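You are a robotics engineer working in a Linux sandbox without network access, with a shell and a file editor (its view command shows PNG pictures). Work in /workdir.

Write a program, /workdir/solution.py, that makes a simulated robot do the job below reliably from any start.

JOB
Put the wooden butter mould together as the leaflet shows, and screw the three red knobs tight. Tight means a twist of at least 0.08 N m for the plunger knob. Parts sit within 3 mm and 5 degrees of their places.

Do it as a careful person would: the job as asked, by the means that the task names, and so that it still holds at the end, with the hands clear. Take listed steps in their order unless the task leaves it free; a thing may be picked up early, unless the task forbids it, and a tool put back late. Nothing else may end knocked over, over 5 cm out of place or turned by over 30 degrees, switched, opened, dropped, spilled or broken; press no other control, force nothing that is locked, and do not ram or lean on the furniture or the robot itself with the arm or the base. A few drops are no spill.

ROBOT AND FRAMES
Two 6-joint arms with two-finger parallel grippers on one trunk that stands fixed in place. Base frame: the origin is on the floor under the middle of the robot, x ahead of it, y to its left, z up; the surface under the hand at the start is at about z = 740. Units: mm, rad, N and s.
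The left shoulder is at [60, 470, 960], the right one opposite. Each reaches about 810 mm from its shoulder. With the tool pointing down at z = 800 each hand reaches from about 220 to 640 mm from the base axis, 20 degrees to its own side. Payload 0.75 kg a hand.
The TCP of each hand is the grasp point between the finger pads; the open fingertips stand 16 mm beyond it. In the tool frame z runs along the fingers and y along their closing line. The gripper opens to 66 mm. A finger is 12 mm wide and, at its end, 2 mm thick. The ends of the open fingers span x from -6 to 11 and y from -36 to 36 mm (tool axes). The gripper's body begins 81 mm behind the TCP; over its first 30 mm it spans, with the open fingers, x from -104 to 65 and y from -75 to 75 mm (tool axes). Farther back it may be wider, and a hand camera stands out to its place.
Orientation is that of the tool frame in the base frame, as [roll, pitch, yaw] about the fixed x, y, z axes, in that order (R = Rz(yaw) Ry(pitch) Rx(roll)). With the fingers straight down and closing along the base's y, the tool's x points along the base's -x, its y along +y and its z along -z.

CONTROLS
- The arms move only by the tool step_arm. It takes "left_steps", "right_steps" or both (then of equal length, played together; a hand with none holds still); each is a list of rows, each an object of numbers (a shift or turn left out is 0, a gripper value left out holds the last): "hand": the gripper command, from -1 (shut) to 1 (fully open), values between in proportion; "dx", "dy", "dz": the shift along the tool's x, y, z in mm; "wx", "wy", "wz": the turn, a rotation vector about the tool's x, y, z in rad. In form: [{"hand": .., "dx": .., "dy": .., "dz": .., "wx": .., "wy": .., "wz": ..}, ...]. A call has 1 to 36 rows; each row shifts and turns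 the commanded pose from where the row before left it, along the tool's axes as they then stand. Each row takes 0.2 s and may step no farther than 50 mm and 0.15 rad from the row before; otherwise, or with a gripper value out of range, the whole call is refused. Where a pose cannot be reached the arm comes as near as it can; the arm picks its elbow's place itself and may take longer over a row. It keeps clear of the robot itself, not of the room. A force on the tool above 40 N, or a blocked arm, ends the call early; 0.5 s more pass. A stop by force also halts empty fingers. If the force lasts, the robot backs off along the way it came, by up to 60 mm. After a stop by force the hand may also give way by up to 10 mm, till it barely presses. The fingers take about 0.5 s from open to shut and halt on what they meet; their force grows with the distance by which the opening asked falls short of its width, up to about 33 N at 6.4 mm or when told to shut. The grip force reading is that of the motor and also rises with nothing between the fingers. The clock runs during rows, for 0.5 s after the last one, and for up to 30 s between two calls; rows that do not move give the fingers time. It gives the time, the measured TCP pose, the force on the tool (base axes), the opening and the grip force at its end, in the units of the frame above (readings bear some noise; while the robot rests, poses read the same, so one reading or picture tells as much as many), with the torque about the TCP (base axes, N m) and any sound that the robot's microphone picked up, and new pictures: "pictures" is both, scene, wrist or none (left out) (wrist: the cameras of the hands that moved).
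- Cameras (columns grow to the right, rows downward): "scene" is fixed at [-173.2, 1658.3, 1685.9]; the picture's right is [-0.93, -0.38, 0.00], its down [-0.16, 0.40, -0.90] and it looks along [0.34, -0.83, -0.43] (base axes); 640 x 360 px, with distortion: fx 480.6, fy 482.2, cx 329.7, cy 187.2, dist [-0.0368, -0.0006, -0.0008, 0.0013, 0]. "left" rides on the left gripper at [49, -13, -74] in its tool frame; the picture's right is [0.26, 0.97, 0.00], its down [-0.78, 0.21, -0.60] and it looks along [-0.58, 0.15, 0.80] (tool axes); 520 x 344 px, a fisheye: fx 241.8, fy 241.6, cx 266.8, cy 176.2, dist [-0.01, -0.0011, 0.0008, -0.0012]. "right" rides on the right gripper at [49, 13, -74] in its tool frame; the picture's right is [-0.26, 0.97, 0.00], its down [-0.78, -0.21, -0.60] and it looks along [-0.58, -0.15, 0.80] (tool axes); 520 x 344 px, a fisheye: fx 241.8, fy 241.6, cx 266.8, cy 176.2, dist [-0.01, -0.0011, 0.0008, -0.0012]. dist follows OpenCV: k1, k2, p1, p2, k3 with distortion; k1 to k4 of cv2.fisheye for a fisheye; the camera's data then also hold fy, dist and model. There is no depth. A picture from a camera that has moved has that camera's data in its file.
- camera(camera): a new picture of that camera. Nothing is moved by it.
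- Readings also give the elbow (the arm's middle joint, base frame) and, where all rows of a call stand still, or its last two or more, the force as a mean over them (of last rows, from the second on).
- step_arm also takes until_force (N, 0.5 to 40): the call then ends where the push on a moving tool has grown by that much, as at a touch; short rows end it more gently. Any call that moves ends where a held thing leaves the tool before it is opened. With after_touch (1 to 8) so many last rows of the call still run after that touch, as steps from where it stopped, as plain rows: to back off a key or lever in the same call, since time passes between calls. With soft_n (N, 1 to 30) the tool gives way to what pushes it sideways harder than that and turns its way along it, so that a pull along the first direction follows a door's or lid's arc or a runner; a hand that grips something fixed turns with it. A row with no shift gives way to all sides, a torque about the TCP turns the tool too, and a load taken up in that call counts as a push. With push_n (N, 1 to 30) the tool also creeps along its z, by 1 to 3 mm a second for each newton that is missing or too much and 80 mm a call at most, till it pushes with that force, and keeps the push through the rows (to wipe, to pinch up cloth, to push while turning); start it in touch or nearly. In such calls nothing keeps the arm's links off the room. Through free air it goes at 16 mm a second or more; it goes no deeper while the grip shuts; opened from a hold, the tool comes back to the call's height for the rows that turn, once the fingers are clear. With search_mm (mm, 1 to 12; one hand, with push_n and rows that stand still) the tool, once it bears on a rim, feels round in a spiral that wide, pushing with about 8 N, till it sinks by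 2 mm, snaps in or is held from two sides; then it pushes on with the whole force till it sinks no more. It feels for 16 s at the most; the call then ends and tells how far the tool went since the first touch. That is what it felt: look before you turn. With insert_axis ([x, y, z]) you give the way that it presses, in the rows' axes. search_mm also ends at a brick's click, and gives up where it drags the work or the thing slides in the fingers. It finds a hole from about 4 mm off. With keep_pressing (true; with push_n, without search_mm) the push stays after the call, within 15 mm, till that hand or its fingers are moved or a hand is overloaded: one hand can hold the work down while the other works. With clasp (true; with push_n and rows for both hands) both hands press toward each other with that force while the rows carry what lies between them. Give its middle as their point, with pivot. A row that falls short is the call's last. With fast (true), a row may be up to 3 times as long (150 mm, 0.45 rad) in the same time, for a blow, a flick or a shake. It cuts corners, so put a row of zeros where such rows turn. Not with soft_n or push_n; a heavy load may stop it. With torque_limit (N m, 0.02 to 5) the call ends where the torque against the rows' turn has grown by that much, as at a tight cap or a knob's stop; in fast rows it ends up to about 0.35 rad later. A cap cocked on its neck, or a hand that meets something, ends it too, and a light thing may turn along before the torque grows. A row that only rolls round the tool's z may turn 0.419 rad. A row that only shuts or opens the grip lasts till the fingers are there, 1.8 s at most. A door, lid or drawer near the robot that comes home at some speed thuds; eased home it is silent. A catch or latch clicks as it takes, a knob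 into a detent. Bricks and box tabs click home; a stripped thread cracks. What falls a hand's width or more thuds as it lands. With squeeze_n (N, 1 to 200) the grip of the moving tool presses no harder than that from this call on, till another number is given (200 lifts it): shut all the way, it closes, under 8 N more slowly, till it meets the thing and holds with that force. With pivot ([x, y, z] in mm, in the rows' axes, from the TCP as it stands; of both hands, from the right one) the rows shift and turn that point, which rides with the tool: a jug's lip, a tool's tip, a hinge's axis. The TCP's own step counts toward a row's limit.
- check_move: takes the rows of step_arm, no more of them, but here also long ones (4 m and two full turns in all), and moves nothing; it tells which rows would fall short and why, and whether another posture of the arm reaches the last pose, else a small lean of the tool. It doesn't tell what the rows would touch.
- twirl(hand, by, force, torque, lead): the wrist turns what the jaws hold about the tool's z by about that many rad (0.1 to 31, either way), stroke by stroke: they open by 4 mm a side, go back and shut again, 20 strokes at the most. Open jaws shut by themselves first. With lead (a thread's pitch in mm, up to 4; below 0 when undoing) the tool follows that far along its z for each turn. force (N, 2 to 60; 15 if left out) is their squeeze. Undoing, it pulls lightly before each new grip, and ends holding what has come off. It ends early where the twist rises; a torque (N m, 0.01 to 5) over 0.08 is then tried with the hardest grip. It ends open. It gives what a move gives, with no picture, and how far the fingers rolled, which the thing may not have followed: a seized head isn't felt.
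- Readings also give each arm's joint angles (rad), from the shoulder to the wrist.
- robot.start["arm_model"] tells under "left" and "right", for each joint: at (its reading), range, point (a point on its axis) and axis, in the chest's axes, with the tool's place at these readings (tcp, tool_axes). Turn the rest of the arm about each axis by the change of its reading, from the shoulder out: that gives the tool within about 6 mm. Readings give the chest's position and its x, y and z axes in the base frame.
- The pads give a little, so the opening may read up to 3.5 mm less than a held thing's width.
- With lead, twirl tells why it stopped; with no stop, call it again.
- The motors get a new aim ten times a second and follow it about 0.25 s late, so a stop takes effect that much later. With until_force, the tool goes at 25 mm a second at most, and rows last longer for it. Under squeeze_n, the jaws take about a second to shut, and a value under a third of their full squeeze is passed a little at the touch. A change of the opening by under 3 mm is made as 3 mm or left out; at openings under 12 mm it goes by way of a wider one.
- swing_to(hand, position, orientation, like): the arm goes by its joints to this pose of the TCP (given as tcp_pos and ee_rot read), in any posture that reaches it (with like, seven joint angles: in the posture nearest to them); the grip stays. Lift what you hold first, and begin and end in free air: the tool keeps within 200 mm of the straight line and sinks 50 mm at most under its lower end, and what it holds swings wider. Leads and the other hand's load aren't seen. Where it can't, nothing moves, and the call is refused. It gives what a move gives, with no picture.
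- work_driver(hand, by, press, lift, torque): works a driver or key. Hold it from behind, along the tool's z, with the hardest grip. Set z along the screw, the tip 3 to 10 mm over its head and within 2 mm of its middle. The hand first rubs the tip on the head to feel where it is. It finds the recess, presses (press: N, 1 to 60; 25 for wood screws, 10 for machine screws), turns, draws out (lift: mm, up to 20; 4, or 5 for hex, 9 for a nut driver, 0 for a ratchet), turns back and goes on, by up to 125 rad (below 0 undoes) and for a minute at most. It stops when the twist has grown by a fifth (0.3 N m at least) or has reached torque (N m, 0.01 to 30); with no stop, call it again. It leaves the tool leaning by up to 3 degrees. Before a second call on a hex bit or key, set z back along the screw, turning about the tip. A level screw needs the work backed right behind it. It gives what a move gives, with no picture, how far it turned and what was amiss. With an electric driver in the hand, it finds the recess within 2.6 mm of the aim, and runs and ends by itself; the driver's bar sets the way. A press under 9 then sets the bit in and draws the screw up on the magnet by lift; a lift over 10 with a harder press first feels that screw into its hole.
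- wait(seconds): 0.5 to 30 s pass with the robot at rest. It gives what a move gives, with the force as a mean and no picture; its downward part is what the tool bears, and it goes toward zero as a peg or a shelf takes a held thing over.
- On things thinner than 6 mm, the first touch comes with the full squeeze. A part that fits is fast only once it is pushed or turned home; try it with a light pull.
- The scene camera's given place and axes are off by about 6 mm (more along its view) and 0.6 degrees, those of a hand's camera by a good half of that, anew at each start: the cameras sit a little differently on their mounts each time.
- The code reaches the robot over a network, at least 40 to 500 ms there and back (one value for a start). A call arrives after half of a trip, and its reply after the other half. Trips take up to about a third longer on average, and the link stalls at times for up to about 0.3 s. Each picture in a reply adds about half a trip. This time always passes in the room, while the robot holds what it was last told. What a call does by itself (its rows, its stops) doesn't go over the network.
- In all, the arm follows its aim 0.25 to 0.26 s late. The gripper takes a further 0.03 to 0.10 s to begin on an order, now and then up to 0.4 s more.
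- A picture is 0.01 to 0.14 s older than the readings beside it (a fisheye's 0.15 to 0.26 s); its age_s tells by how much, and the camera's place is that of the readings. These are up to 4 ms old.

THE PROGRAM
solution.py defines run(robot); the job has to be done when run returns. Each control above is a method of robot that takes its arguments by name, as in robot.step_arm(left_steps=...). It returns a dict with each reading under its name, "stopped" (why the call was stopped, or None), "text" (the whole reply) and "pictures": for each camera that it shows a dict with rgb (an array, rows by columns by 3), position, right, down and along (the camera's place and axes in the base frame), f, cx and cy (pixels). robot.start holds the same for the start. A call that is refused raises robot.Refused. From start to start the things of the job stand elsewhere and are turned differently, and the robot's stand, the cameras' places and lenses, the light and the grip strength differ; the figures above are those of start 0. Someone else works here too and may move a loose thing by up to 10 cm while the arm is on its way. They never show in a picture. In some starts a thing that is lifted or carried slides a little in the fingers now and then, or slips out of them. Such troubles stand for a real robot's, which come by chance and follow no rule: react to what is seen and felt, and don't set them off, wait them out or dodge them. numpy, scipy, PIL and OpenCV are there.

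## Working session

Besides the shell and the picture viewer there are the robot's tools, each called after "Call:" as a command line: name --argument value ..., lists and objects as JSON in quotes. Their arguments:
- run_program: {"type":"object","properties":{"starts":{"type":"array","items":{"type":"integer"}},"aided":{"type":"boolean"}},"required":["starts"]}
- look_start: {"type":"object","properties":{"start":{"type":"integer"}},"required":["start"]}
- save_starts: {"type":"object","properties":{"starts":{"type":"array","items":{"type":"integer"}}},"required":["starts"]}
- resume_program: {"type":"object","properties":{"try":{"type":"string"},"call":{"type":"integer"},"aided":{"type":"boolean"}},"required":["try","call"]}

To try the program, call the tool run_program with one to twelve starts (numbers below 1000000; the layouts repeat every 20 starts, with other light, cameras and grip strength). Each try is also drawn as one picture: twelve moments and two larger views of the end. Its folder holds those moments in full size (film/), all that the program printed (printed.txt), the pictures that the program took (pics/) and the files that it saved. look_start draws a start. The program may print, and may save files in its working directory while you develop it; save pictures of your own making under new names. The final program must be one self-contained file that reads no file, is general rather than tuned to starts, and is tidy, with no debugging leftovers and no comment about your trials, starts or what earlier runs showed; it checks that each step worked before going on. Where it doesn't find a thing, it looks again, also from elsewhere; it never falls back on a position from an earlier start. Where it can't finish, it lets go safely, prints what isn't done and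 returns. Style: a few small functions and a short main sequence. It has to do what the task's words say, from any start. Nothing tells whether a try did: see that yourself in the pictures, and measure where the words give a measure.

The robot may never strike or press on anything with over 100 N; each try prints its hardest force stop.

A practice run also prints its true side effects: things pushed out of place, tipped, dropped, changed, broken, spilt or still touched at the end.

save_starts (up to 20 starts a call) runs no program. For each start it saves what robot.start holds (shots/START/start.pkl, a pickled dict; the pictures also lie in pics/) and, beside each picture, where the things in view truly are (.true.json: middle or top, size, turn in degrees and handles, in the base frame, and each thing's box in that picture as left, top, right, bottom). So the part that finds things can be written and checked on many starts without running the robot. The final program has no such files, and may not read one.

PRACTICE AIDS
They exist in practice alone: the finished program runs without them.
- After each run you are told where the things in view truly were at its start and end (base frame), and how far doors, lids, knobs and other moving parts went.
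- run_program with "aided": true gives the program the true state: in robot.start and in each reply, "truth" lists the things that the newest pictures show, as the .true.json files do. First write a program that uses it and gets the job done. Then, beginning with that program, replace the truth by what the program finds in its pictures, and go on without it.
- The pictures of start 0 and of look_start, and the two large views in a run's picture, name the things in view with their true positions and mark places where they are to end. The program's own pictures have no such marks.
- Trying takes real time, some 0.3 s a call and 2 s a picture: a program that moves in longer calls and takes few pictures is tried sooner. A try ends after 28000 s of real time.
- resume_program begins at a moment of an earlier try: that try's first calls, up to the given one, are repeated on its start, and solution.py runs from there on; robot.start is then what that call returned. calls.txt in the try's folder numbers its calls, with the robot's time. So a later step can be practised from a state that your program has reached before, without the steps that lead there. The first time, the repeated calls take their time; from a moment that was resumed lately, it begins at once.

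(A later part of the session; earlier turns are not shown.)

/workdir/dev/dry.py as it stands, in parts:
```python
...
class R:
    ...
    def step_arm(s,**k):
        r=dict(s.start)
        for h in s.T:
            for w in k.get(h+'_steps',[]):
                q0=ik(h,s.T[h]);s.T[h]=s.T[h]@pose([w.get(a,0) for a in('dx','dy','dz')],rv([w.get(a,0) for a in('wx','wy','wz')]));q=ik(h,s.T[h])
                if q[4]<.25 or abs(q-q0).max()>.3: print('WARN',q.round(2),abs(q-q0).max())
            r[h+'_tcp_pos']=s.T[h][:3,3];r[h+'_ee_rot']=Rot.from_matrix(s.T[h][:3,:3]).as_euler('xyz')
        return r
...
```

View /workdir/dev/m.png

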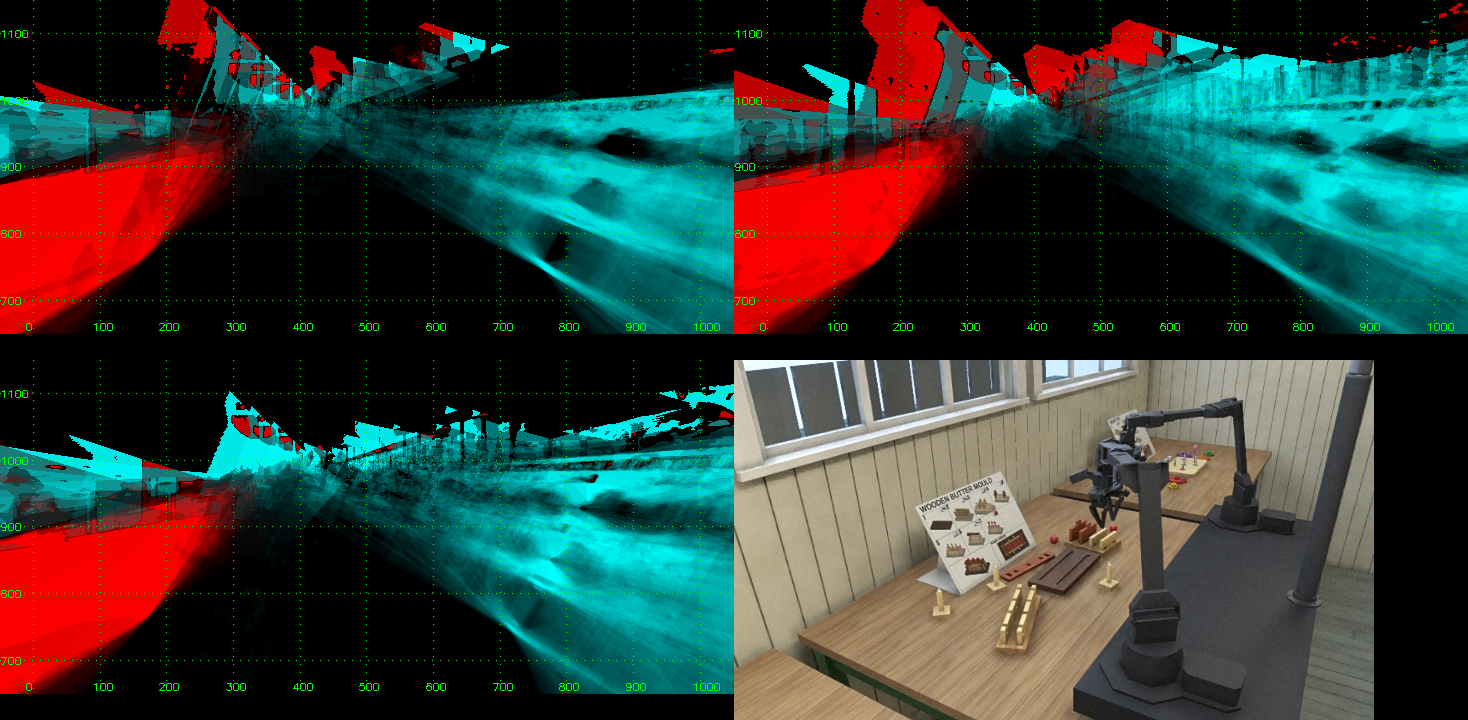

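```bash
mkdir -p /workdir/src; cd /workdir/src
cat > p1_geometry.py <<'E'
"""Put the wooden butter mould together and screw its three knobs tight.

The hand cameras find the parts by colour and measure them by fitting their edges. One Kalman
filter holds the parts' poses and the errors of both arms. The base is drawn to where both hands
reach it; then each part is looked at, taken, measured in the fingers, eased home and checked.
"""
from collections import namedtuple
from itertools import product

import cv2
import numpy as np
from numpy.linalg import inv, norm
from scipy.spatial import cKDTree
from scipy.spatial.transform import Rotation

TABLE = 740.0
X, Y, Z = np.eye(3)
RANDOM = np.random.default_rng(0)


class Mishap(Exception):
    """A move or a check went wrong; the step can be tried again."""


class Unfinished(Exception):
    """The job cannot be brought to its end."""


# ---------------------------------------------------------------------------------------------
# Poses are 4 x 4 matrices; a step is a shift and a rotation vector. Most helpers take stacks.

def unit(vectors):
    return vectors / np.maximum(norm(vectors, axis=-1, keepdims=True), 1e-12)


def turn(axis, angle=1.0):
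    return Rotation.from_rotvec(np.multiply.outer(angle, axis)).as_matrix()


def pose(place=(0, 0, 0), rotation=np.eye(3)):
    result = np.zeros(np.broadcast_shapes(np.shape(place)[:-1], np.shape(rotation)[:-2]) + (4, 4))
    result[..., :3, :3], result[..., :3, 3], result[..., 3, 3] = rotation, place, 1
    return result


def at(x=0.0, y=0.0, z=0.0, yaw=0.0):
    return pose(np.stack(np.broadcast_arrays(x, y, z), -1), turn(Z, yaw))


def apply(frame, points):
    return points @ np.swapaxes(frame[..., :3, :3], -1, -2) + frame[..., None, :3, 3]


def moved(frame, step):
    """The frame shifted, and turned about its own origin, in the outer axes."""
    return pose(frame[..., :3, 3] + step[..., :3], turn(step[..., 3:]) @ frame[..., :3, :3])


def gap(start, end):
    """The step that moves start to end."""
    rotation = Rotation.from_matrix(end[..., :3, :3] @ np.swapaxes(start[..., :3, :3], -1, -2))
    return np.concatenate([end[..., :3, 3] - start[..., :3, 3], rotation.as_rotvec()], -1)


def tilt(tool):
    """How far a tool leans from pointing straight down."""
    return np.arccos(np.clip(-tool[..., 2, 2], -1, 1))


def flat(shift, yaw):
    """The spread of a step on a level surface."""
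    return np.array([shift, shift, 0, 0, 0, yaw])


def grid(*axes):
    return np.stack(np.meshgrid(*axes, indexing="ij"), -1).reshape(-1, len(axes)).astype(float)


def some(rows, count):
    return rows[RANDOM.permutation(len(rows))[:count]]


E
cat > p2_shapes.py <<'E'
# ---------------------------------------------------------------------------------------------
# The things, upright, with the origin in the middle of the underside. An edge is sampled as
# rows of (point, run to the next point, normal of one face, normal of the other face).

Shape = namedtuple("Shape", "colour edges boxes pinches symmetry rests", defaults=((), 2, ()))
Pinch = namedtuple("Pinch", "point axis width opening lifts", defaults=(True,))


def edge(start, end, normal, other, spacing=2.5):
    run = np.subtract(end, start)
    count = max(1, round(norm(run) / spacing))
    return np.array([[start + run * (i + 0.5) / count, run / count, normal, other] for i in range(count)])


def prism(outline, low, high, floor=-Z):
    """The edges of an anticlockwise outline drawn up along z; a clockwise one is a hole."""
    corners = np.c_[outline, np.zeros(len(outline))]
    following = np.roll(corners, -1, 0)
    normals = np.cross(unit(following - corners), Z)
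    return np.vstack([line for i, (a, b) in enumerate(zip(corners, following)) for line in (
        edge(a + high * Z, b + high * Z, normals[i], Z),
        edge(a + low * Z, b + low * Z, normals[i], floor),
        edge(a + low * Z, a + high * Z, normals[i], normals[i - 1]))])


def lathe(profile, count=40):
    """The edges of a body turned from a (radius, height) profile."""
    points = np.insert(np.array(profile, float), 1, 0, 1)
    normals = np.cross(Y, unit(np.diff(points, axis=0)))
    pitch, lines = 2 * np.pi / count, []
    for point, following, below, above in zip(points[1:], points[2:], normals, normals[1:]):
        lines.append([[point, Y * point[0] * pitch, below, above]])
        if above[0] > 0.1:
            lines.append(edge(point, following, turn(Z, pitch / 2) @ above, turn(Z, -pitch / 2) @ above))
    return np.vstack([np.vstack(lines) @ turn(Z, pitch * i) for i in range(count)])


def oblong(half_x, half_y, x=0, y=0):
    return np.array([(-1, -1), (1, -1), (1, 1), (-1, 1)]) * (half_x, half_y) + (x, y)


def box(half_x, half_y, low, high, x=0, y=0):
    return [(x - half_x, y - half_y, low), (x + half_x, y + half_y, high)]


def pillar(radius, low, high):
    return [box(radius * np.cos(a), radius * np.sin(a), low, high) for a in (0.35, 0.785, 1.22)]


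def slots(places, z, depth):
    """The outline of chamfered slots cut into a plate from the level z."""
    way = np.sign(depth)
    cut = [(-8.8, 0), (-6.8, 2), (-6.8, abs(depth)), (6.8, abs(depth)), (6.8, 2), (8.8, 0)]
    return [(x + way * across, z + way * into) for x in places for across, into in cut]


def plate(colour, outline, boxes, grip_height, tab_height):
    """A plate is taken by its faces or, when it lies flat, by the tab between two slots."""
    pinches = [Pinch(grip_height * Z, Y, 12, 28), Pinch(tab_height * Z, X, 48.4, 54)]
    return Shape(colour, prism(outline, -6, 6) @ turn(X, -np.pi / 2), boxes, pinches, 2, (np.pi / 2,))


def side_shape():
    outline = [(-115, 0), (115, 0), (115, 56), *slots((93, 31, -31, -93), 56, -28), (-115, 56)]
    teeth = [box(24.2, 6, 0, 56, x) for x in (-62, 0, 62)] + [box(7.6, 6, 0, 56, x) for x in (-107.4, 107.4)]
    return plate("pale", outline, [box(115, 6, 0, 28), *teeth], 40, 42)


def crosspiece_shape(colour, height, tenon=()):
    outline = [(-53, 0), *slots((-31, 31), 0, 22.5), (53, 0), (53, height), *tenon, (-53, height)]
    legs = [box(24.2, 6, 0, 30), box(7.6, 6, 0, 30, -45.4), box(7.6, 6, 0, 30, 45.4)]
    top = max(z for _, z in outline)
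    return plate(colour, outline, [box(53, 6, 22.5, height), box(10.8, 6, 30, top), *legs], 0.7 * top, 9)


def yoke_shape():
    ring = turn(Z, np.arange(24) * np.pi / 12)[:, :2, 0] * 8.6
    holes = [ring + (x, 0) for x in (-62, 0, 62)] + [oblong(6.75, 11.75, x) for x in (-93, 93)]
    edges = np.vstack([prism(oblong(115, 22), 0, 11.8)] + [prism(hole[::-1], 0, 11.8) for hole in holes])
    boxes = [box(86.2, 22, 0, 11.8)] + [part for s in (1, -1) for part in (
        box(7.6, 22, 0, 11.8, 107.4 * s), box(115, 5.1, 0, 11.8, 0, 16.9 * s))]
    webs = [Pinch((x, y, 12), X, 15.2, 22, False) for x in (-107.4, 107.4) for y in (-6, -3, 0, 3, 6)]
    return Shape("russet", edges, boxes, [Pinch(6 * Z, Y, 44, 60), *webs])


def plunger_shape():
    stem = lathe([(0, 15), (8, 15), (8, 76), (6, 79), (3.25, 79), (3.25, 89), (0, 89)])
    pinches = [Pinch(58 * Z, turn(Z, i * np.pi / 12) @ X, 16, 34) for i in range(12)]
    return Shape("pale", np.vstack([prism(oblong(24, 24), 0, 15), stem]),
                 [box(24, 24, 0, 15), *pillar(8, 0, 76), box(2.3, 2.3, 0, 89)], pinches, 4, (1.57, 1.84))


def knob_shape():
    edges = lathe([(0, 0), (12.1, 0), (15.7, 7.7), (15.7, 19.2), (11.1, 26), (0, 26)])
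    pinches = [Pinch(13 * Z, turn(Z, i * np.pi / 12) @ X, 31.4, 50) for i in range(12)]
    return Shape("red", edges, [*pillar(15.7, 7.7, 19.2), box(7.8, 7.8, 0, 26)], pinches, 12, (np.pi / 2, np.pi))


def base_shape():
    grooves = [prism(oblong(116.5, 7, 0, y)[::-1], 15, 22, Z) for y in (-31, 31)]
    rim = [part for s in (1, -1) for part in (box(140, 13.5, 0, 22, 0, 51.5 * s), box(11.7, 65, 0, 22, 128.3 * s))]
    ridge = [Pinch((x, 0, 25.5), Y, 48, 58, False) for x in (0, -35, 35, -70, 70)]
    return Shape("dark", np.vstack([prism(oblong(140, 65), 0, 22), *grooves]),
                 [box(140, 65, 0, 15), box(140, 24, 0, 22), *rim], ridge)


def rack_shape(half_x, half_y, rows):
    grooves = [prism(oblong(half_x - 11.5, 8.2, 0, y)[::-1], 8, 20, Z) for y in rows]
    return Shape("any", np.vstack([prism(oblong(half_x, half_y), 0, 20), *grooves]), [box(half_x, half_y, 0, 20)])


RACKS = {"long rack": {-21: "side", 21: "side"},
         "short rack": {-66: "divider", -22: "divider", 22: "end", 66: "end"}}
TENON = [(10.8, 63), (10.8, 79), (8.8, 81), (-8.8, 81), (-10.8, 79), (-10.8, 63)]
SHAPES = {
    "base": base_shape(),
    "side": side_shape(),
    "divider": crosspiece_shape("pale", 49),
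    "end": crosspiece_shape("russet", 63, TENON),
    "plunger": plunger_shape(),
    "yoke": yoke_shape(),
    "knob": knob_shape(),
    "long rack": rack_shape(130, 40, RACKS["long rack"]),
    "short rack": rack_shape(67, 85, RACKS["short rack"]),
    "leaflet": Shape(None, None, [box(60, 215, 0, 45 * (i + 1), 60 + 15 * i) for i in range(6)]),
    "trunk": Shape(None, None, [box(170, 700, 0, 100)]),
}

# Sections through a finger in the tool frame: z, x from and to, y from and to beyond the pad.
FINGER = np.array([(15, -1.5, 9, 0, 2), (-20, -13.7, 16, 3.5, 17.5), (-40, -21, 20, 5.5, 22),
                   (-52, -25, 30.5, 6.5, 23), (-60, -22, 31, 6.5, 23), (-80, -12, 19, 6.5, 23)])
PALM = np.vstack([grid(np.linspace(-104, 65, 14), np.linspace(-75, 75, 13), [-81]),
                  grid([-104, -20, 65], np.linspace(-75, 75, 7), [-111, -140]),
                  grid([35, 65], np.linspace(-35, 35, 6), [-68])])


def finger_points(opening, side, levels):
    """The corners of one finger's sections at these levels of the tool's z."""
    sections = np.array([np.interp(levels, FINGER[::-1, 0], column[::-1]) for column in FINGER.T]).T
    return np.array([(x, side * (y + opening / 2), z) for z, *span in sections for x in span[:2] for y in span[2:]])


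def hand_points(opening):
    levels = np.r_[15:0:-2.5, 0:-80:-8]
    return np.vstack([finger_points(opening, 1, levels), finger_points(opening, -1, levels), PALM])


def fingers_shape(opening):
    """The lines of the fingers that stand out in their own camera's picture."""
    lines = np.vstack([edge((-24.5, 6.4, -50), (-1.1, -0.1, 14.9), -Y, -Z, 1.5),
                       edge((-1.1, -0.1, 14.9), (8.8, -0.1, 14.9), -Y, Z, 0.7),
                       edge((8.8, 2.0, 14.9), (15.8, 17.1, -20), X, Y, 1.0)])
    lines[:, 0, 1] += opening / 2
    return Shape("black", np.vstack([lines, lines * (1, -1, 1)]), [])


E
cat > p3_arm.py <<'E'
# ---------------------------------------------------------------------------------------------
# The arms

UPPER_ARM, ELBOW_SET = np.hypot(300, 59.55), np.arctan2(59.55, 300)
FOREARM, HAND, STRETCH = 300.0, 199.85, 597.0
# What the joints have to be told beyond their goal to overcome weight and friction.
RISING = np.array([0, -0.030, -0.007, 0, 0, 0])
SINKING = np.array([0, 0.006, 0.006, 0, 0, 0])


def forward(joints):
    """The tool's pose, from the shoulder."""
    upper = turn(Z, joints[0]) @ turn(Y, joints[1])
    fore = upper @ turn(Y, joints[2])
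    tool = fore @ turn(Z, joints[3]) @ turn(Y, joints[4]) @ turn(Z, joints[5])
    return pose((upper @ turn(Y, ELBOW_SET) * UPPER_ARM + fore * FOREARM + tool * HAND) @ Z, tool)


def inverse(tool):
    """The joint angles for tool poses given from the shoulder."""
    x, y, z = (tool[..., :3, 3] - tool[..., :3, 2] * HAND).T
    cosine = (x * x + y * y + z * z - UPPER_ARM ** 2 - FOREARM ** 2) / (2 * UPPER_ARM * FOREARM)
    bend, swing = np.arccos(np.clip(cosine, -1, 1)), np.arctan2(y, x)
    pitch = np.arctan2(np.hypot(x, y), z) - np.arctan2(FOREARM * np.sin(bend), UPPER_ARM + FOREARM * np.cos(bend))
    wrist = turn(Y, -pitch - bend) @ turn(Z, -swing) @ tool[..., :3, :3]
    return np.stack([swing, pitch - ELBOW_SET, bend + ELBOW_SET, np.arctan2(wrist[..., 1, 2], wrist[..., 0, 2]),
                     np.arccos(np.clip(wrist[..., 2, 2], -1, 1)), np.arctan2(wrist[..., 2, 1], -wrist[..., 2, 0])], -1)


def tool_at(x, y, z, yaw=0.0, lean_x=0.0, lean_y=0.0):
    """A tool pointing down, turned by yaw and then leant about a level axis."""
    return pose((x, y, z), turn((lean_x, lean_y, 0)) @ turn(Z, yaw) @ turn(Y, np.pi))


class Arm:
    """One arm with its gripper and camera. Its poses are true ones, not the motors' readings."""

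    # The errors: of the shoulder's pose, of each joint, of the camera's mount, and passing play.
    SPREAD = np.r_[3, 3, 6, [0.008] * 3, [0.025] * 6, [3.5] * 3, [0.005] * 3, [0.4] * 3, [0.0025] * 3]

    def __init__(self, robot, name, side):
        self.robot, self.name, self.side = robot, name, side
        self.shoulder = at(60, 470 * side, 960)
        self.errors = np.zeros(len(self.SPREAD))
        self.note(robot.start)
        self.aim, self.aim_known = self.reading, False
        picture = robot.start["pictures"][name]
        axes = Rotation.from_matrix(np.transpose([picture[key] for key in ("right", "down", "along")]))
        self.mount = inv(self.reading) @ pose(picture["position"], axes.as_matrix())

    def note(self, reply):
        rotation = Rotation.from_euler("xyz", reply[self.name + "_ee_rot"]).as_matrix()
        self.reading = pose(reply[self.name + "_tcp_pos"], rotation)
        self.joints = inverse(inv(self.shoulder) @ self.reading)
        self.opening = reply[self.name + "_opening"]
        return reply

    def correct(self, step):
        self.errors = self.errors + step

    def tool_for(self, joints, errors):
        return moved(moved(self.shoulder, errors[:6]) @ forward(joints + errors[6:12]), errors[18:])

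    def camera_for(self, joints, errors):
        return self.tool_for(joints, errors) @ moved(self.mount, errors[12:18])

    def joints_for(self, tool):
        shoulder = moved(self.shoulder, self.errors[:6])
        return inverse(inv(shoulder) @ moved(tool, -self.errors[18:])) - self.errors[6:12]

    @property
    def tool(self):
        return self.tool_for(self.joints, self.errors)

    def wrist(self, tool):
        return tool[..., :3, 3] - tool[..., :3, 2] * HAND - self.shoulder[:3, 3] - self.errors[:3]

    def reaches(self, tools, spare=1.0):
        """Whether the poses keep off the joints' limits and off a straight elbow or wrist."""
        _, shoulder, elbow, twist, bend, roll = self.joints_for(tools).T
        return ((norm(self.wrist(tools), axis=-1) < STRETCH + 0.1 - 6 * spare) & (shoulder < 1.72) & (elbow < 2.65)
                & (abs(twist) < 1.9 - 0.2 * spare) & (bend > 0.2 + 0.1 * spare) & (bend < 2.1 - 0.1 * spare)
                & (abs(roll) < 2.98 - 0.25 * spare))

    def stance(self, tool):
        """The arguments of tool_at for this pose, with the yaw that the wrist's roll allows."""
        lean = unit(np.cross(-Z, tool[:3, 2])) * tilt(tool)
        ahead, wrist = -turn(-lean) @ tool[:3, 0], self.wrist(tool)
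        yaw = np.unwrap([np.arctan2(wrist[1], wrist[0]), np.arctan2(ahead[1], ahead[0])])[1]
        return np.r_[tool[:3, 3], yaw, lean[:2]]

    def drawn_in(self, tool):
        """The pose, brought toward the shoulder as far as the arm's length asks."""
        x, y, z = self.wrist(tool)
        excess = max(0, 1 - np.sqrt(STRETCH ** 2 - z * z) / np.hypot(x, y))
        return at(-x * excess, -y * excess) @ tool

    def path(self, corners, stride=32):
        """Poses one row apart, from the first corner through the others."""
        stances, poses = [self.stance(corner) for corner in corners], []
        for start, end in zip(stances, stances[1:]):
            change = end - start
            count = int(max(norm(change[:3]) / stride, (abs(change[3]) + norm(change[4:])) / 0.11)) + 1
            poses += [self.drawn_in(tool_at(*(start + change * (i + 1) / count))) for i in range(count)]
        return np.array(poses)

    def send(self, rows, **options):
        for first in range(0, len(rows), 36):
            reply = self.note(self.robot.step_arm(**{self.name + "_steps": rows[first:first + 36]}, **options))
            if reply["stopped"] or "out of reach" in reply["text"]:
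                self.aim, self.aim_known = self.reading, False
                raise Mishap(f"the {self.name} arm stopped: {reply['stopped'] or 'out of reach'}")
        return reply

    def follow(self, poses, lead=None):
        """Go through the poses. The joints' lead on their readings is kept unless one is given."""
        if lead is None:
            lead = inverse(inv(self.shoulder) @ self.aim) - self.joints
        rows = []
        for goal in poses:
            step = gap(self.aim, self.shoulder @ forward(self.joints_for(goal) + lead))
            count = int(max(norm(step[:3]) / 48, norm(step[3:]) / 0.145)) + 1
            for _ in range(count):
                own = (step / count).reshape(2, 3) @ self.aim[:3, :3]
                rows.append(dict(zip(("dx", "dy", "dz", "wx", "wy", "wz"), own.ravel().tolist())))
                self.aim = moved(self.aim, step / count)
        self.send(rows)

    def rise(self, height):
        self.follow([self.tool, *self.path([self.tool, at(z=height) @ self.tool], 14)], RISING)

    def renew_aim(self):
        """In free air, give the motors a known aim where a stop has left it uncertain."""
        if not self.aim_known:
            self.aim = self.shoulder @ forward(self.joints + RISING)
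            angles = Rotation.from_matrix(self.aim[:3, :3]).as_euler("xyz")
            self.note(self.robot.swing_to(hand=self.name, position=self.aim[:3, 3].tolist(), orientation=angles.tolist()))
            self.aim_known = True

    def open_to(self, opening):
        self.send([{"hand": opening / 33 - 1}, {"dz": 0.0}])

    def picture(self):
        return self.send([{"dz": 0.0}], pictures="wrist")["pictures"][self.name]


E
cat > p4_vision.py <<'E'
# ---------------------------------------------------------------------------------------------
# Pictures

class View:
    """A picture from a hand's camera, with the posture in which it was taken."""

    def __init__(self, arm, picture, mask_fingers=True):
        self.arm, self.joints, self.lens = arm, arm.joints, picture
        self.image = cv2.GaussianBlur(np.asarray(picture["rgb"], np.float32), (0, 0), 0.6)
        self.logs = np.log(cv2.GaussianBlur(self.image, (0, 0), 1) + 6)
        rows, columns = np.indices(self.image.shape[:2])
        blind = np.uint8(np.hypot(columns - picture["cx"], rows - picture["cy"]) > 255)
        blind[[0, -1]] = blind[:, [0, -1]] = 1
        for side, z in product((1, -1), range(15, -80, -5)) if mask_fingers else ():
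            self.paint(blind, apply(arm.tool, finger_points(arm.opening, side, (z, z - 5))))
        self.free = cv2.dilate(blind, np.ones((9, 9))) == 0
        self.colours = {}

    @property
    def camera(self):
        return self.arm.camera_for(self.joints, self.arm.errors)

    def project(self, points):
        """The pixels of points given in the camera's frame."""
        radius = np.maximum(np.hypot(points[..., 0], points[..., 1]), 1e-9)
        angle = np.arctan2(radius, points[..., 2])
        scale = angle * np.polyval([*self.lens["dist"][::-1], 1], np.minimum(angle, 1.5) ** 2) / radius
        return points[..., :2] * scale[..., None] * (self.lens["f"], self.lens["fy"]) + (self.lens["cx"], self.lens["cy"])

    def pixels(self, points):
        return self.project(apply(inv(self.camera), points))

    def index(self, pixels):
        column, row = np.moveaxis(np.rint(pixels).astype(int), -1, 0)
        return np.clip(row, 0, self.free.shape[0] - 1), np.clip(column, 0, self.free.shape[1] - 1)

    def paint(self, mask, points):
        cv2.fillConvexPoly(mask, cv2.convexHull(np.rint(self.pixels(points)).astype(np.int32)), 1)

    def table_samples(self):
        where = self.index(self.pixels(grid(range(240, 700, 12), range(-480, 600, 12), [TABLE])))
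        return self.logs[where][self.free[where]]

    def sort_colours(self, table):
        """Mark each material by its hue beside the table's, in a way that shade hardly changes."""
        red, green, blue = np.moveaxis(self.logs - table, -1, 0)
        yellow = green - blue
        hue = red - green - 0.55 * yellow
        self.colours = {"pale": (hue < -0.033) & (yellow > -0.1), "dark": (hue > 0.045) & (hue < 0.19),
                        "russet": (hue > 0.19) & (hue < 0.52), "red": hue > 0.52,
                        "white": (yellow < -0.17) & (hue < 0.1) & (green > -0.2), "any": self.free}
        return self

    @cached_property
    def slopes(self):
        """How much of an edge, from 0 to 1, lies across each of eight directions near each pixel."""
        across, down = cv2.Sobel(self.logs, -1, 1, 0), cv2.Sobel(self.logs, -1, 0, 1)
        xx, xy, yy = [(a * b).sum(2) for a, b in ((across, across), (across, down), (down, down))]
        squares = [c * c * xx + 2 * c * s * xy + s * s * yy for c, s in turn(Z, np.arange(8) * np.pi / 8)[:, :2, 0].tolist()]
        return np.array([cv2.GaussianBlur(np.sqrt(np.clip(square, 0, 1)), (0, 0), 1.3) for square in squares])

    def lines(self, frame, edges):
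        """The pixel, normal and length in the picture of edge samples whose frame is given from the camera."""
        pixels = self.project(apply(frame, edges[:, 0]))
        run = self.project(apply(frame, edges[:, 0] + edges[:, 1])) - pixels
        return pixels, unit(run)[:, ::-1] * (-1, 1), norm(run, axis=1)

    def crossings(self, pixels, normals, reach):
        """The offsets and strengths of the picture's edges along each normal."""
        offsets, along = np.arange(-reach - 1, reach + 1.1, 0.5), normals[:, None, ::-1] * (1, -1)
        spots = pixels[:, None] + offsets[:, None] * normals[:, None]
        profile = np.mean([cv2.remap(self.image, np.float32(spots + shift * along), None, cv2.INTER_CUBIC,
                                     borderMode=cv2.BORDER_REPLICATE) for shift in (-1.2, 0, 1.2)], 0)
        slope = norm(profile[:, 4:] - profile[:, :-4], axis=2)
        before, here, after = slope[:, :-2], slope[:, 1:-1], slope[:, 2:]
        peak = (here > before) & (here >= after)
        contrast = (here / (norm(profile[:, 3:-3], axis=2) + 40)) ** 2
        return (offsets[3:-3] + peak * 0.25 * (before - after) / np.minimum(before - 2 * here + after, -1e-6),
                peak * contrast / (contrast + 0.07 ** 2))


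def flesh(edges):
    """Points just inside a body, behind its edges."""
    return edges[:, 0] - 2.5 * unit(edges[:, 2] + edges[:, 3])


def hidden(eye, points, things):
    """Which points have one of the things between them and the eye."""
    result = np.zeros(len(points), bool)
    for thing in things:
        start = apply(inv(thing.pose), points)
        way = unit(apply(inv(thing.pose), eye) - start) + 1e-9
        low, high = [(corner - start[:, None]) / way[:, None]
                     for corner in (thing.boxes[:, 0] + 0.35, thing.boxes[:, 1] - 0.35)]
        result |= (np.maximum(low, high).min(2) > np.maximum(np.minimum(low, high).max(2), 1)).any(1)
    return result


def visible_edges(view, thing, things):
    edges, eye = thing.shape.edges, view.camera[:3, 3]
    facing = np.einsum("nij,nj->ni", edges[:, 2:], apply(inv(thing.pose), eye) - edges[:, 0]) > 0
    sharp = (edges[:, 2] * edges[:, 3]).sum(1) < 0.6
    edges = edges[facing.any(1) & (sharp | ~facing.all(1))]
    edges = edges[view.free[view.index(view.pixels(apply(thing.pose, edges[:, 0])))]]
    return edges[~hidden(eye, apply(thing.pose, edges[:, 0]), things)]


def evolve(score, poses, root, scales):
    """The best pose that breeding finds; root turns unit noise into steps."""
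    for scale in scales:
        best = poses[np.argsort(-score(poses))[:20]]
        poses = np.concatenate([best, moved(np.repeat(best, 15, 0), scale * RANDOM.normal(size=(15 * len(best), 6)) @ root.T)])
    return poses[score(poses).argmax()]


def rough_fit(view, outer, thing, edges, covariance):
    """The pose, within the covariance, where a thing's edges and colour agree best with the picture."""
    edges, root = some(edges, 120), np.linalg.cholesky(covariance)
    normals = view.lines(outer @ thing.local, edges)[1]
    direction = np.rint(np.arctan2(normals[:, 1], normals[:, 0]) * 8 / np.pi).astype(int) % 8
    colour = np.where(view.free, view.colours[thing.shape.colour], 0.6)

    def score(poses):
        on, inside = [view.index(view.project(apply(outer @ poses, points))) for points in (edges[:, 0], flesh(edges))]
        strain = ((gap(thing.local, poses) @ inv(root).T) ** 2).sum(1)
        return np.where(view.free[on], view.slopes[(direction, *on)], 0.15).mean(1) + 0.5 * colour[inside].mean(1) - 0.002 * strain

    return evolve(score, moved(thing.local, 1.2 * RANDOM.normal(size=(600, 6)) @ root.T), root, (0.5, 0.3, 0.15, 0.08))


def lonely(pixels, normals):
    """Which edge samples have no parallel edge so near that the two would blur together."""
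    pairs = cKDTree(pixels).query_pairs(4.0, output_type="ndarray")
    one, other = pairs.T
    apart = abs(((pixels[one] - pixels[other]) * normals[one]).sum(1))
    crowded = (abs((normals[one] * normals[other]).sum(1)) > 0.9) & (apart > 0.5) & (apart < 2.6)
    return ~np.isin(np.arange(len(pixels)), pairs[crowded])


def fine_fit(view, outer, prior, start, edges, covariance):
    """Pull the edges onto the picture's. Gives the step from the prior, its information and the share matched."""
    step, stiffness = gap(prior, start), inv(covariance)
    for blur in (2.5, 1.5, 1.0, 0.8):
        pixels, normals, lengths = view.lines(outer @ moved(prior, step), edges)
        offsets, strengths = view.crossings(pixels, normals, round(2 * blur + 2))
        worth = np.minimum(lengths / 5, 1) * np.where(lonely(pixels, normals), 1, 0.1)
        nudged = view.project(apply(outer @ moved(prior, step + 1e-5 * np.eye(6)), edges[:, 0]))
        slope, first = ((nudged - pixels) * normals).sum(2).T / 1e-5, step
        for _ in range(5):
            misses = offsets - (slope @ (step - first))[:, None]
            pulls = strengths * np.exp(-0.5 * (misses / blur) ** 2)
            pull = pulls.sum(1) + 1e-9
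            matched = worth * pull / (pull + 0.3)
            weighted = slope.T * matched / blur ** 2
            step = step + np.linalg.solve(weighted @ slope + stiffness, weighted @ ((pulls * misses).sum(1) / pull) - stiffness @ step)
    return step, weighted @ slope, matched.sum() / worth.sum()


E
sed -i 's/^from itertools import product/from functools import cached_property\nfrom itertools import product/' p1_geometry.py
cat > p5_scene.py <<'E'
# ---------------------------------------------------------------------------------------------
# What is known of the table

class Thing:
    """A thing whose local pose is given from the hand that holds it, or else in the base frame."""

    def __init__(self, name, local, support=None, shape=None):
        self.name, self.local, self.support, self.hand = name, local, support, None
        self.shape = shape or SHAPES[name]
        self.boxes = np.array(self.shape.boxes, float)

    @property
    def pose(self):
        return self.hand.tool @ self.local if self.hand else self.local

    def correct(self, step):
        self.local = moved(self.local, step)


class Scene:
    """A Kalman filter over the arms' errors and the things' poses."""

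    FIT_NOISE = np.diag([0.12] * 3 + [0.0015] * 3) ** 2

    def __init__(self, robot):
        self.arms = [Arm(robot, "left", 1), Arm(robot, "right", -1)]
        self.things, self.fixtures = [], [Thing("trunk", at(z=TABLE))]
        self.rows, self.covariance, self.table_colour = {}, np.zeros((0, 0)), {}
        for arm in self.arms:
            self.enter(arm, arm.SPREAD)

    def enter(self, item, spread):
        self.rows[item] = len(self.covariance) + np.arange(len(spread))
        self.covariance = np.pad(self.covariance, (0, len(spread)))
        self.forget(self.rows[item], spread)

    def forget(self, rows, spread):
        self.covariance[rows] = self.covariance[:, rows] = 0
        self.covariance[rows, rows] = np.square(spread)

    def add(self, name, local, support=None):
        self.things.append(Thing(name, local, support))
        self.enter(self.things[-1], np.zeros(6))
        return self.things[-1]

    def named(self, *names):
        return [thing for thing in self.things if thing.name in names]

    def group(self, thing):
        """A thing and all that it bears."""
        return [thing] + [other for other in self.things if other.support is thing]

    def obstacles(self, *but):
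        return [thing for thing in self.things + self.fixtures if thing not in but and not thing.hand]

    def loosen(self, things, spread, centre=None):
        """Allow for the things having moved as one, turning about centre or about the first of them."""
        centre = things[0].local[:3, 3] if centre is None else centre
        root = np.zeros((len(self.covariance), 6))
        for thing in things:
            lever = np.eye(6)
            lever[:3, 3:] = np.cross(np.eye(3), thing.local[:3, 3] - centre).T
            root[self.rows[thing]] = lever * spread
        self.covariance += root @ root.T

    def open_view(self, view):
        """The arm's play is new in each posture."""
        view.arm.errors[18:] = 0
        self.forget(self.rows[view.arm][18:], view.arm.SPREAD[18:])

    def sensitivity(self, view, thing):
        """The frame of the thing's local pose from the camera, and how the state shifts the thing as seen."""
        def outer(errors):
            return inv(moved(arm.mount, errors[12:18]) if thing.hand else arm.camera_for(view.joints, errors))

        arm, slope = view.arm, np.zeros((6, len(self.covariance)))
        nudged = np.array([outer(arm.errors + nudge) for nudge in 1e-6 * np.eye(len(arm.errors))])
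        slope[:, self.rows[arm]] = gap(thing.local, inv(outer(arm.errors)) @ nudged @ thing.local).T / 1e-6
        slope[:, self.rows[thing]] = np.eye(6)
        return outer(arm.errors), slope

    def measure(self, view, thing):
        """Fit a thing in a view and learn from it. True if it is there, False if not, None if out of sight."""
        edges, prior = visible_edges(view, thing, self.things), thing.local
        if len(edges) < 25:
            return None
        outer, slope = self.sensitivity(view, thing)
        before = slope @ self.covariance @ slope.T + self.FIT_NOISE
        start = thing.local = rough_fit(view, outer, thing, edges, before)
        edges, thing.local = some(visible_edges(view, thing, self.things), 400), prior
        if len(edges) < 25:
            return None
        step, information, matched = fine_fit(view, outer, prior, start, edges, before)
        inside = view.index(view.project(apply(outer @ moved(prior, step), flesh(edges))))
        coloured, strain = view.colours[thing.shape.colour][inside].mean(), step @ inv(before) @ step
        if not credible(matched, coloured, strain):
            return False
        gain = self.covariance @ slope.T @ inv(before)
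        self.covariance -= gain @ (before - inv(inv(before) + information)) @ gain.T
        self.covariance = (self.covariance + self.covariance.T) / 2
        for item, rows in self.rows.items():
            item.correct(gain[rows] @ step)
        return True


def credible(matched, coloured, strain):
    return matched > 0.3 and coloured > 0.5 and strain < 40


def find_camera(scene, arm, picture):
    """Learn how the camera sits on the hand from the outline of the fingers."""
    view = View(arm, {**picture, "rgb": np.maximum(picture["rgb"], 52)}, mask_fingers=False)
    view.colours["black"] = view.image[..., 0] < 75
    fingers = Thing("fingers", pose(), shape=fingers_shape(arm.opening))
    fingers.hand = arm
    scene.enter(fingers, np.zeros(6))
    return scene.measure(view, fingers)


def evidence(view, colour, known):
    """Per pixel: whether it shows the colour on no known thing, and whether it tells anything."""
    alike, unlike = np.zeros((2, *view.free.shape), np.uint8)
    for thing in known:
        for corners in thing.boxes:
            points = grid(*np.linspace(*corners, 3).T)
            view.paint(alike if thing.shape.colour == colour else unlike, apply(thing.pose, points))
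    alike, unlike = [cv2.dilate(mask, np.ones((5, 5))) > 0 for mask in (alike, unlike)]
    shown = view.colours[colour] & view.free & ~alike
    return np.dstack([shown, shown | view.free & ~alike & ~unlike])


def agreement(views, colour, known):
    """A function that tells how well the views agree that sets of points have this colour."""
    maps = [evidence(view, colour, known) for view in views]

    def share(points):
        counts = sum(shown[view.index(view.pixels(points))].mean(-2) for view, shown in zip(views, maps))
        return counts[..., 0] / (counts[..., 1] + 0.7)

    return share


def table_points(height):
    return grid(range(190, 860, 7), range(-570, 680, 7), [TABLE + height])


def search(views, group, known, rest=np.eye(4)):
    """The pose on the table at which a group of things, lying as rest says, explains its colours best."""
    parts = {}
    for thing in group:
        if thing.shape.colour != "any":
            parts.setdefault(thing.shape.colour, []).extend(apply(inv(group[0].pose) @ thing.pose, flesh(thing.shape.edges)))
    tests = [(agreement(views, colour, known), some(np.array(points), 50)) for colour, points in parts.items()]
    share, body = tests[0][0], apply(rest, tests[0][1])
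    height = np.percentile(body[:, 2], 30)
    spots = table_points(height)
    odds = share(spots[:, None]) ** 6 + 1e-12
    x, y, _ = RANDOM.choice(spots, 1200, p=odds / odds.sum()).T
    anchor = RANDOM.choice(body[np.argsort(abs(body[:, 2] - height))[:25]], 1200) * RANDOM.random((1200, 1))
    poses = at(x, y, TABLE, RANDOM.uniform(0, 2 * np.pi, 1200)) @ at(-anchor[:, 0], -anchor[:, 1]) @ rest
    return evolve(lambda poses: sum(share(apply(poses, points)) for share, points in tests),
                  poses, np.diag(flat(1, 1 / norm(body[:, :2], axis=1).max())), (18, 12, 7, 4, 2))


def put_group(group, place):
    change = place @ inv(group[0].pose)
    for thing in group:
        thing.local = change @ thing.local


def measure_all(scene, views, things):
    """Fit the things in all views. Gives those that were seen more often than missed."""
    votes = dict.fromkeys(things, 0)
    for view in views:
        scene.open_view(view)
        for thing in things:
            if norm(thing.pose[:3, 3] - view.camera[:3, 3]) < 480:
                votes[thing] += {True: 1, False: -1, None: 0}[scene.measure(view, thing)]
    return [thing for thing in things if votes[thing] > 0]


def find_leaflet(scene, views):
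    """The leaflet stands behind the nearest strip of the table that looks white from everywhere."""
    spots = table_points(3)
    white = spots[agreement(views, "white", [])(spots[:, None]) > 0.75]
    if len(white) > 50:
        front = np.percentile(white[:, 0], 3)
        middle = np.percentile(white[white[:, 0] < front + 30, 1], (2, 98)).mean()
        scene.fixtures.append(Thing("leaflet", at(front, middle, TABLE)))


E
cat > p6_job.py <<'E'
# x, y, z, yaw and lean of the left hand's stops on its tour of the table; the right hand mirrors them.
TOUR = [(290, 60, 980, 0, 0, 0), (450, 60, 930, -0.2, -0.15, -0.15), (300, 170, 940, 1.0, 0, 0),
        (330, 330, 950, -1.6, -0.2, 0), (550, 250, 930, -2.1, 0, 0), (560, 400, 940, 0.2, 0, -0.2),
        (520, 560, 980, -1.2, 0.2, 0), (290, 440, 970, -0.1, 0, 0.15)]
PARK = (380, 520, 1020, 0, 0, 0)


def own_side(arm, stance):
    return tool_at(*np.multiply(stance, (1, arm.side, 1, arm.side, arm.side, 1)))


def run(robot):
    scene = Scene(robot)
    for arm in scene.arms[::-1]:
        arm.renew_aim()
    left, right = scene.arms
    right.follow(right.path([right.tool, own_side(right, PARK)]), RISING)
    for arm in scene.arms:
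        for stance in TOUR:
            arm.follow(arm.path([arm.tool, own_side(arm, stance)]), RISING)
            arm.picture()
        arm.follow(arm.path([arm.tool, own_side(arm, PARK)]), RISING)
E
cat > ../dev/hooks.py <<'E'


# ---- development hooks (never part of the final program)
import pickle as _pk, time as _tm, traceback as _tb
class _Rec:
    def __init__(s, robot): s.r = robot; s.start = robot.start; s.Refused = robot.Refused; s.log = [('start', {}, robot.start)]
    def __getattr__(s, name):
        def call(**kw):
            r = getattr(s.r, name)(**kw); s.log.append((name, kw, r)); return r
        return call
_run = run
def run(robot):
    global _R
    _R = _Rec(robot)
    try: _run(_R)
    except Exception: _tb.print_exc(file=__import__('sys').stdout)
    finally: _pk.dump(_R.log, open('log.pkl', 'wb')); print(' ' * 3000)
E
cat > build.sh <<'E'
#!/bin/sh
cd /workdir; cat src/p[1-9]*.py > dev/prog.py
if [ "$1" = final ]; then cp dev/prog.py solution.py; else cat dev/prog.py dev/hooks.py > solution.py; fi
python3 -c "import sys;sys.dont_write_bytecode=True;import solution" && wc -l dev/prog.py
E
chmod +x build.sh; ./build.sh; cd ../dev; cat > t0.py <<'E'
from prog import *
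import pickle
class R: start=pickle.load(open('../shots/0/start.pkl','rb'))
np.set_printoptions(precision=2,suppress=True,linewidth=150)
s=Scene(R)
for arm in s.arms:
    print(gap(arm.tool,arm.reading))
    p=arm.path([arm.tool]+[own_side(arm,t) for t in [PARK]+TOUR+[PARK]]);print(len(p),arm.reaches(p,0).all())
for t in TOUR: print(arm.joints_for(own_side(arm,t)),norm(arm.wrist(own_side(arm,t))))
M=pickle.load(open('mounts.pkl','rb'));D=[]
for k in range(20):
    R.start=pickle.load(open(f'../shots/{k}/start.pkl','rb'));s=Scene(R)
    for arm in s.arms:
        ok=find_camera(s,arm,R.start['pictures'][arm.name]);m=moved(arm.mount,arm.errors[12:18])
        d=(apply(m@inv(M[k,arm.name]),np.array([4,0,15.]))-[4,0,15])[0];D.append(d)
        if not ok or norm(d)>.5:print(k,arm.name,ok,d,arm.errors[12:18])
print(np.mean(D,0),np.std(D,0))
E
python3 t0.py
```

```text
756 dev/prog.py
[ 0. -0.  0. -0. -0. -0.]
139 True
[ 0.  0.  0.  0. -0.  0.]
134 True
[ 1.06  0.4   1.28 -0.    1.46  1.06] 518.9740094648286
[ 0.81  0.64  1.07 -0.01  1.22  0.61] 549.2838348703987
[ 0.9   0.15  1.79 -0.    1.2   1.9 ] 424.20045084841666
[ 0.36 -0.15  2.13  0.21  1.1  -1.33] 342.79083706502206
[ 0.42  0.7   0.95  0.    1.5  -1.68] 563.337396681598
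[ 0.15  0.41  1.41 -0.03  1.12  0.36] 497.69599608329594
[-0.11  0.38  1.33 -0.2   1.41 -1.28] 510.61525915954775
[ 0.11 -0.27  2.17  0.02  1.39  0.01] 333.96128137097094
18 right True [-0.16 -0.24  0.62] [ 1.34 -2.09 -3.29  0.    0.    0.  ]
[-0.01 -0.01 -0.  ] [0.04 0.04 0.11]
```

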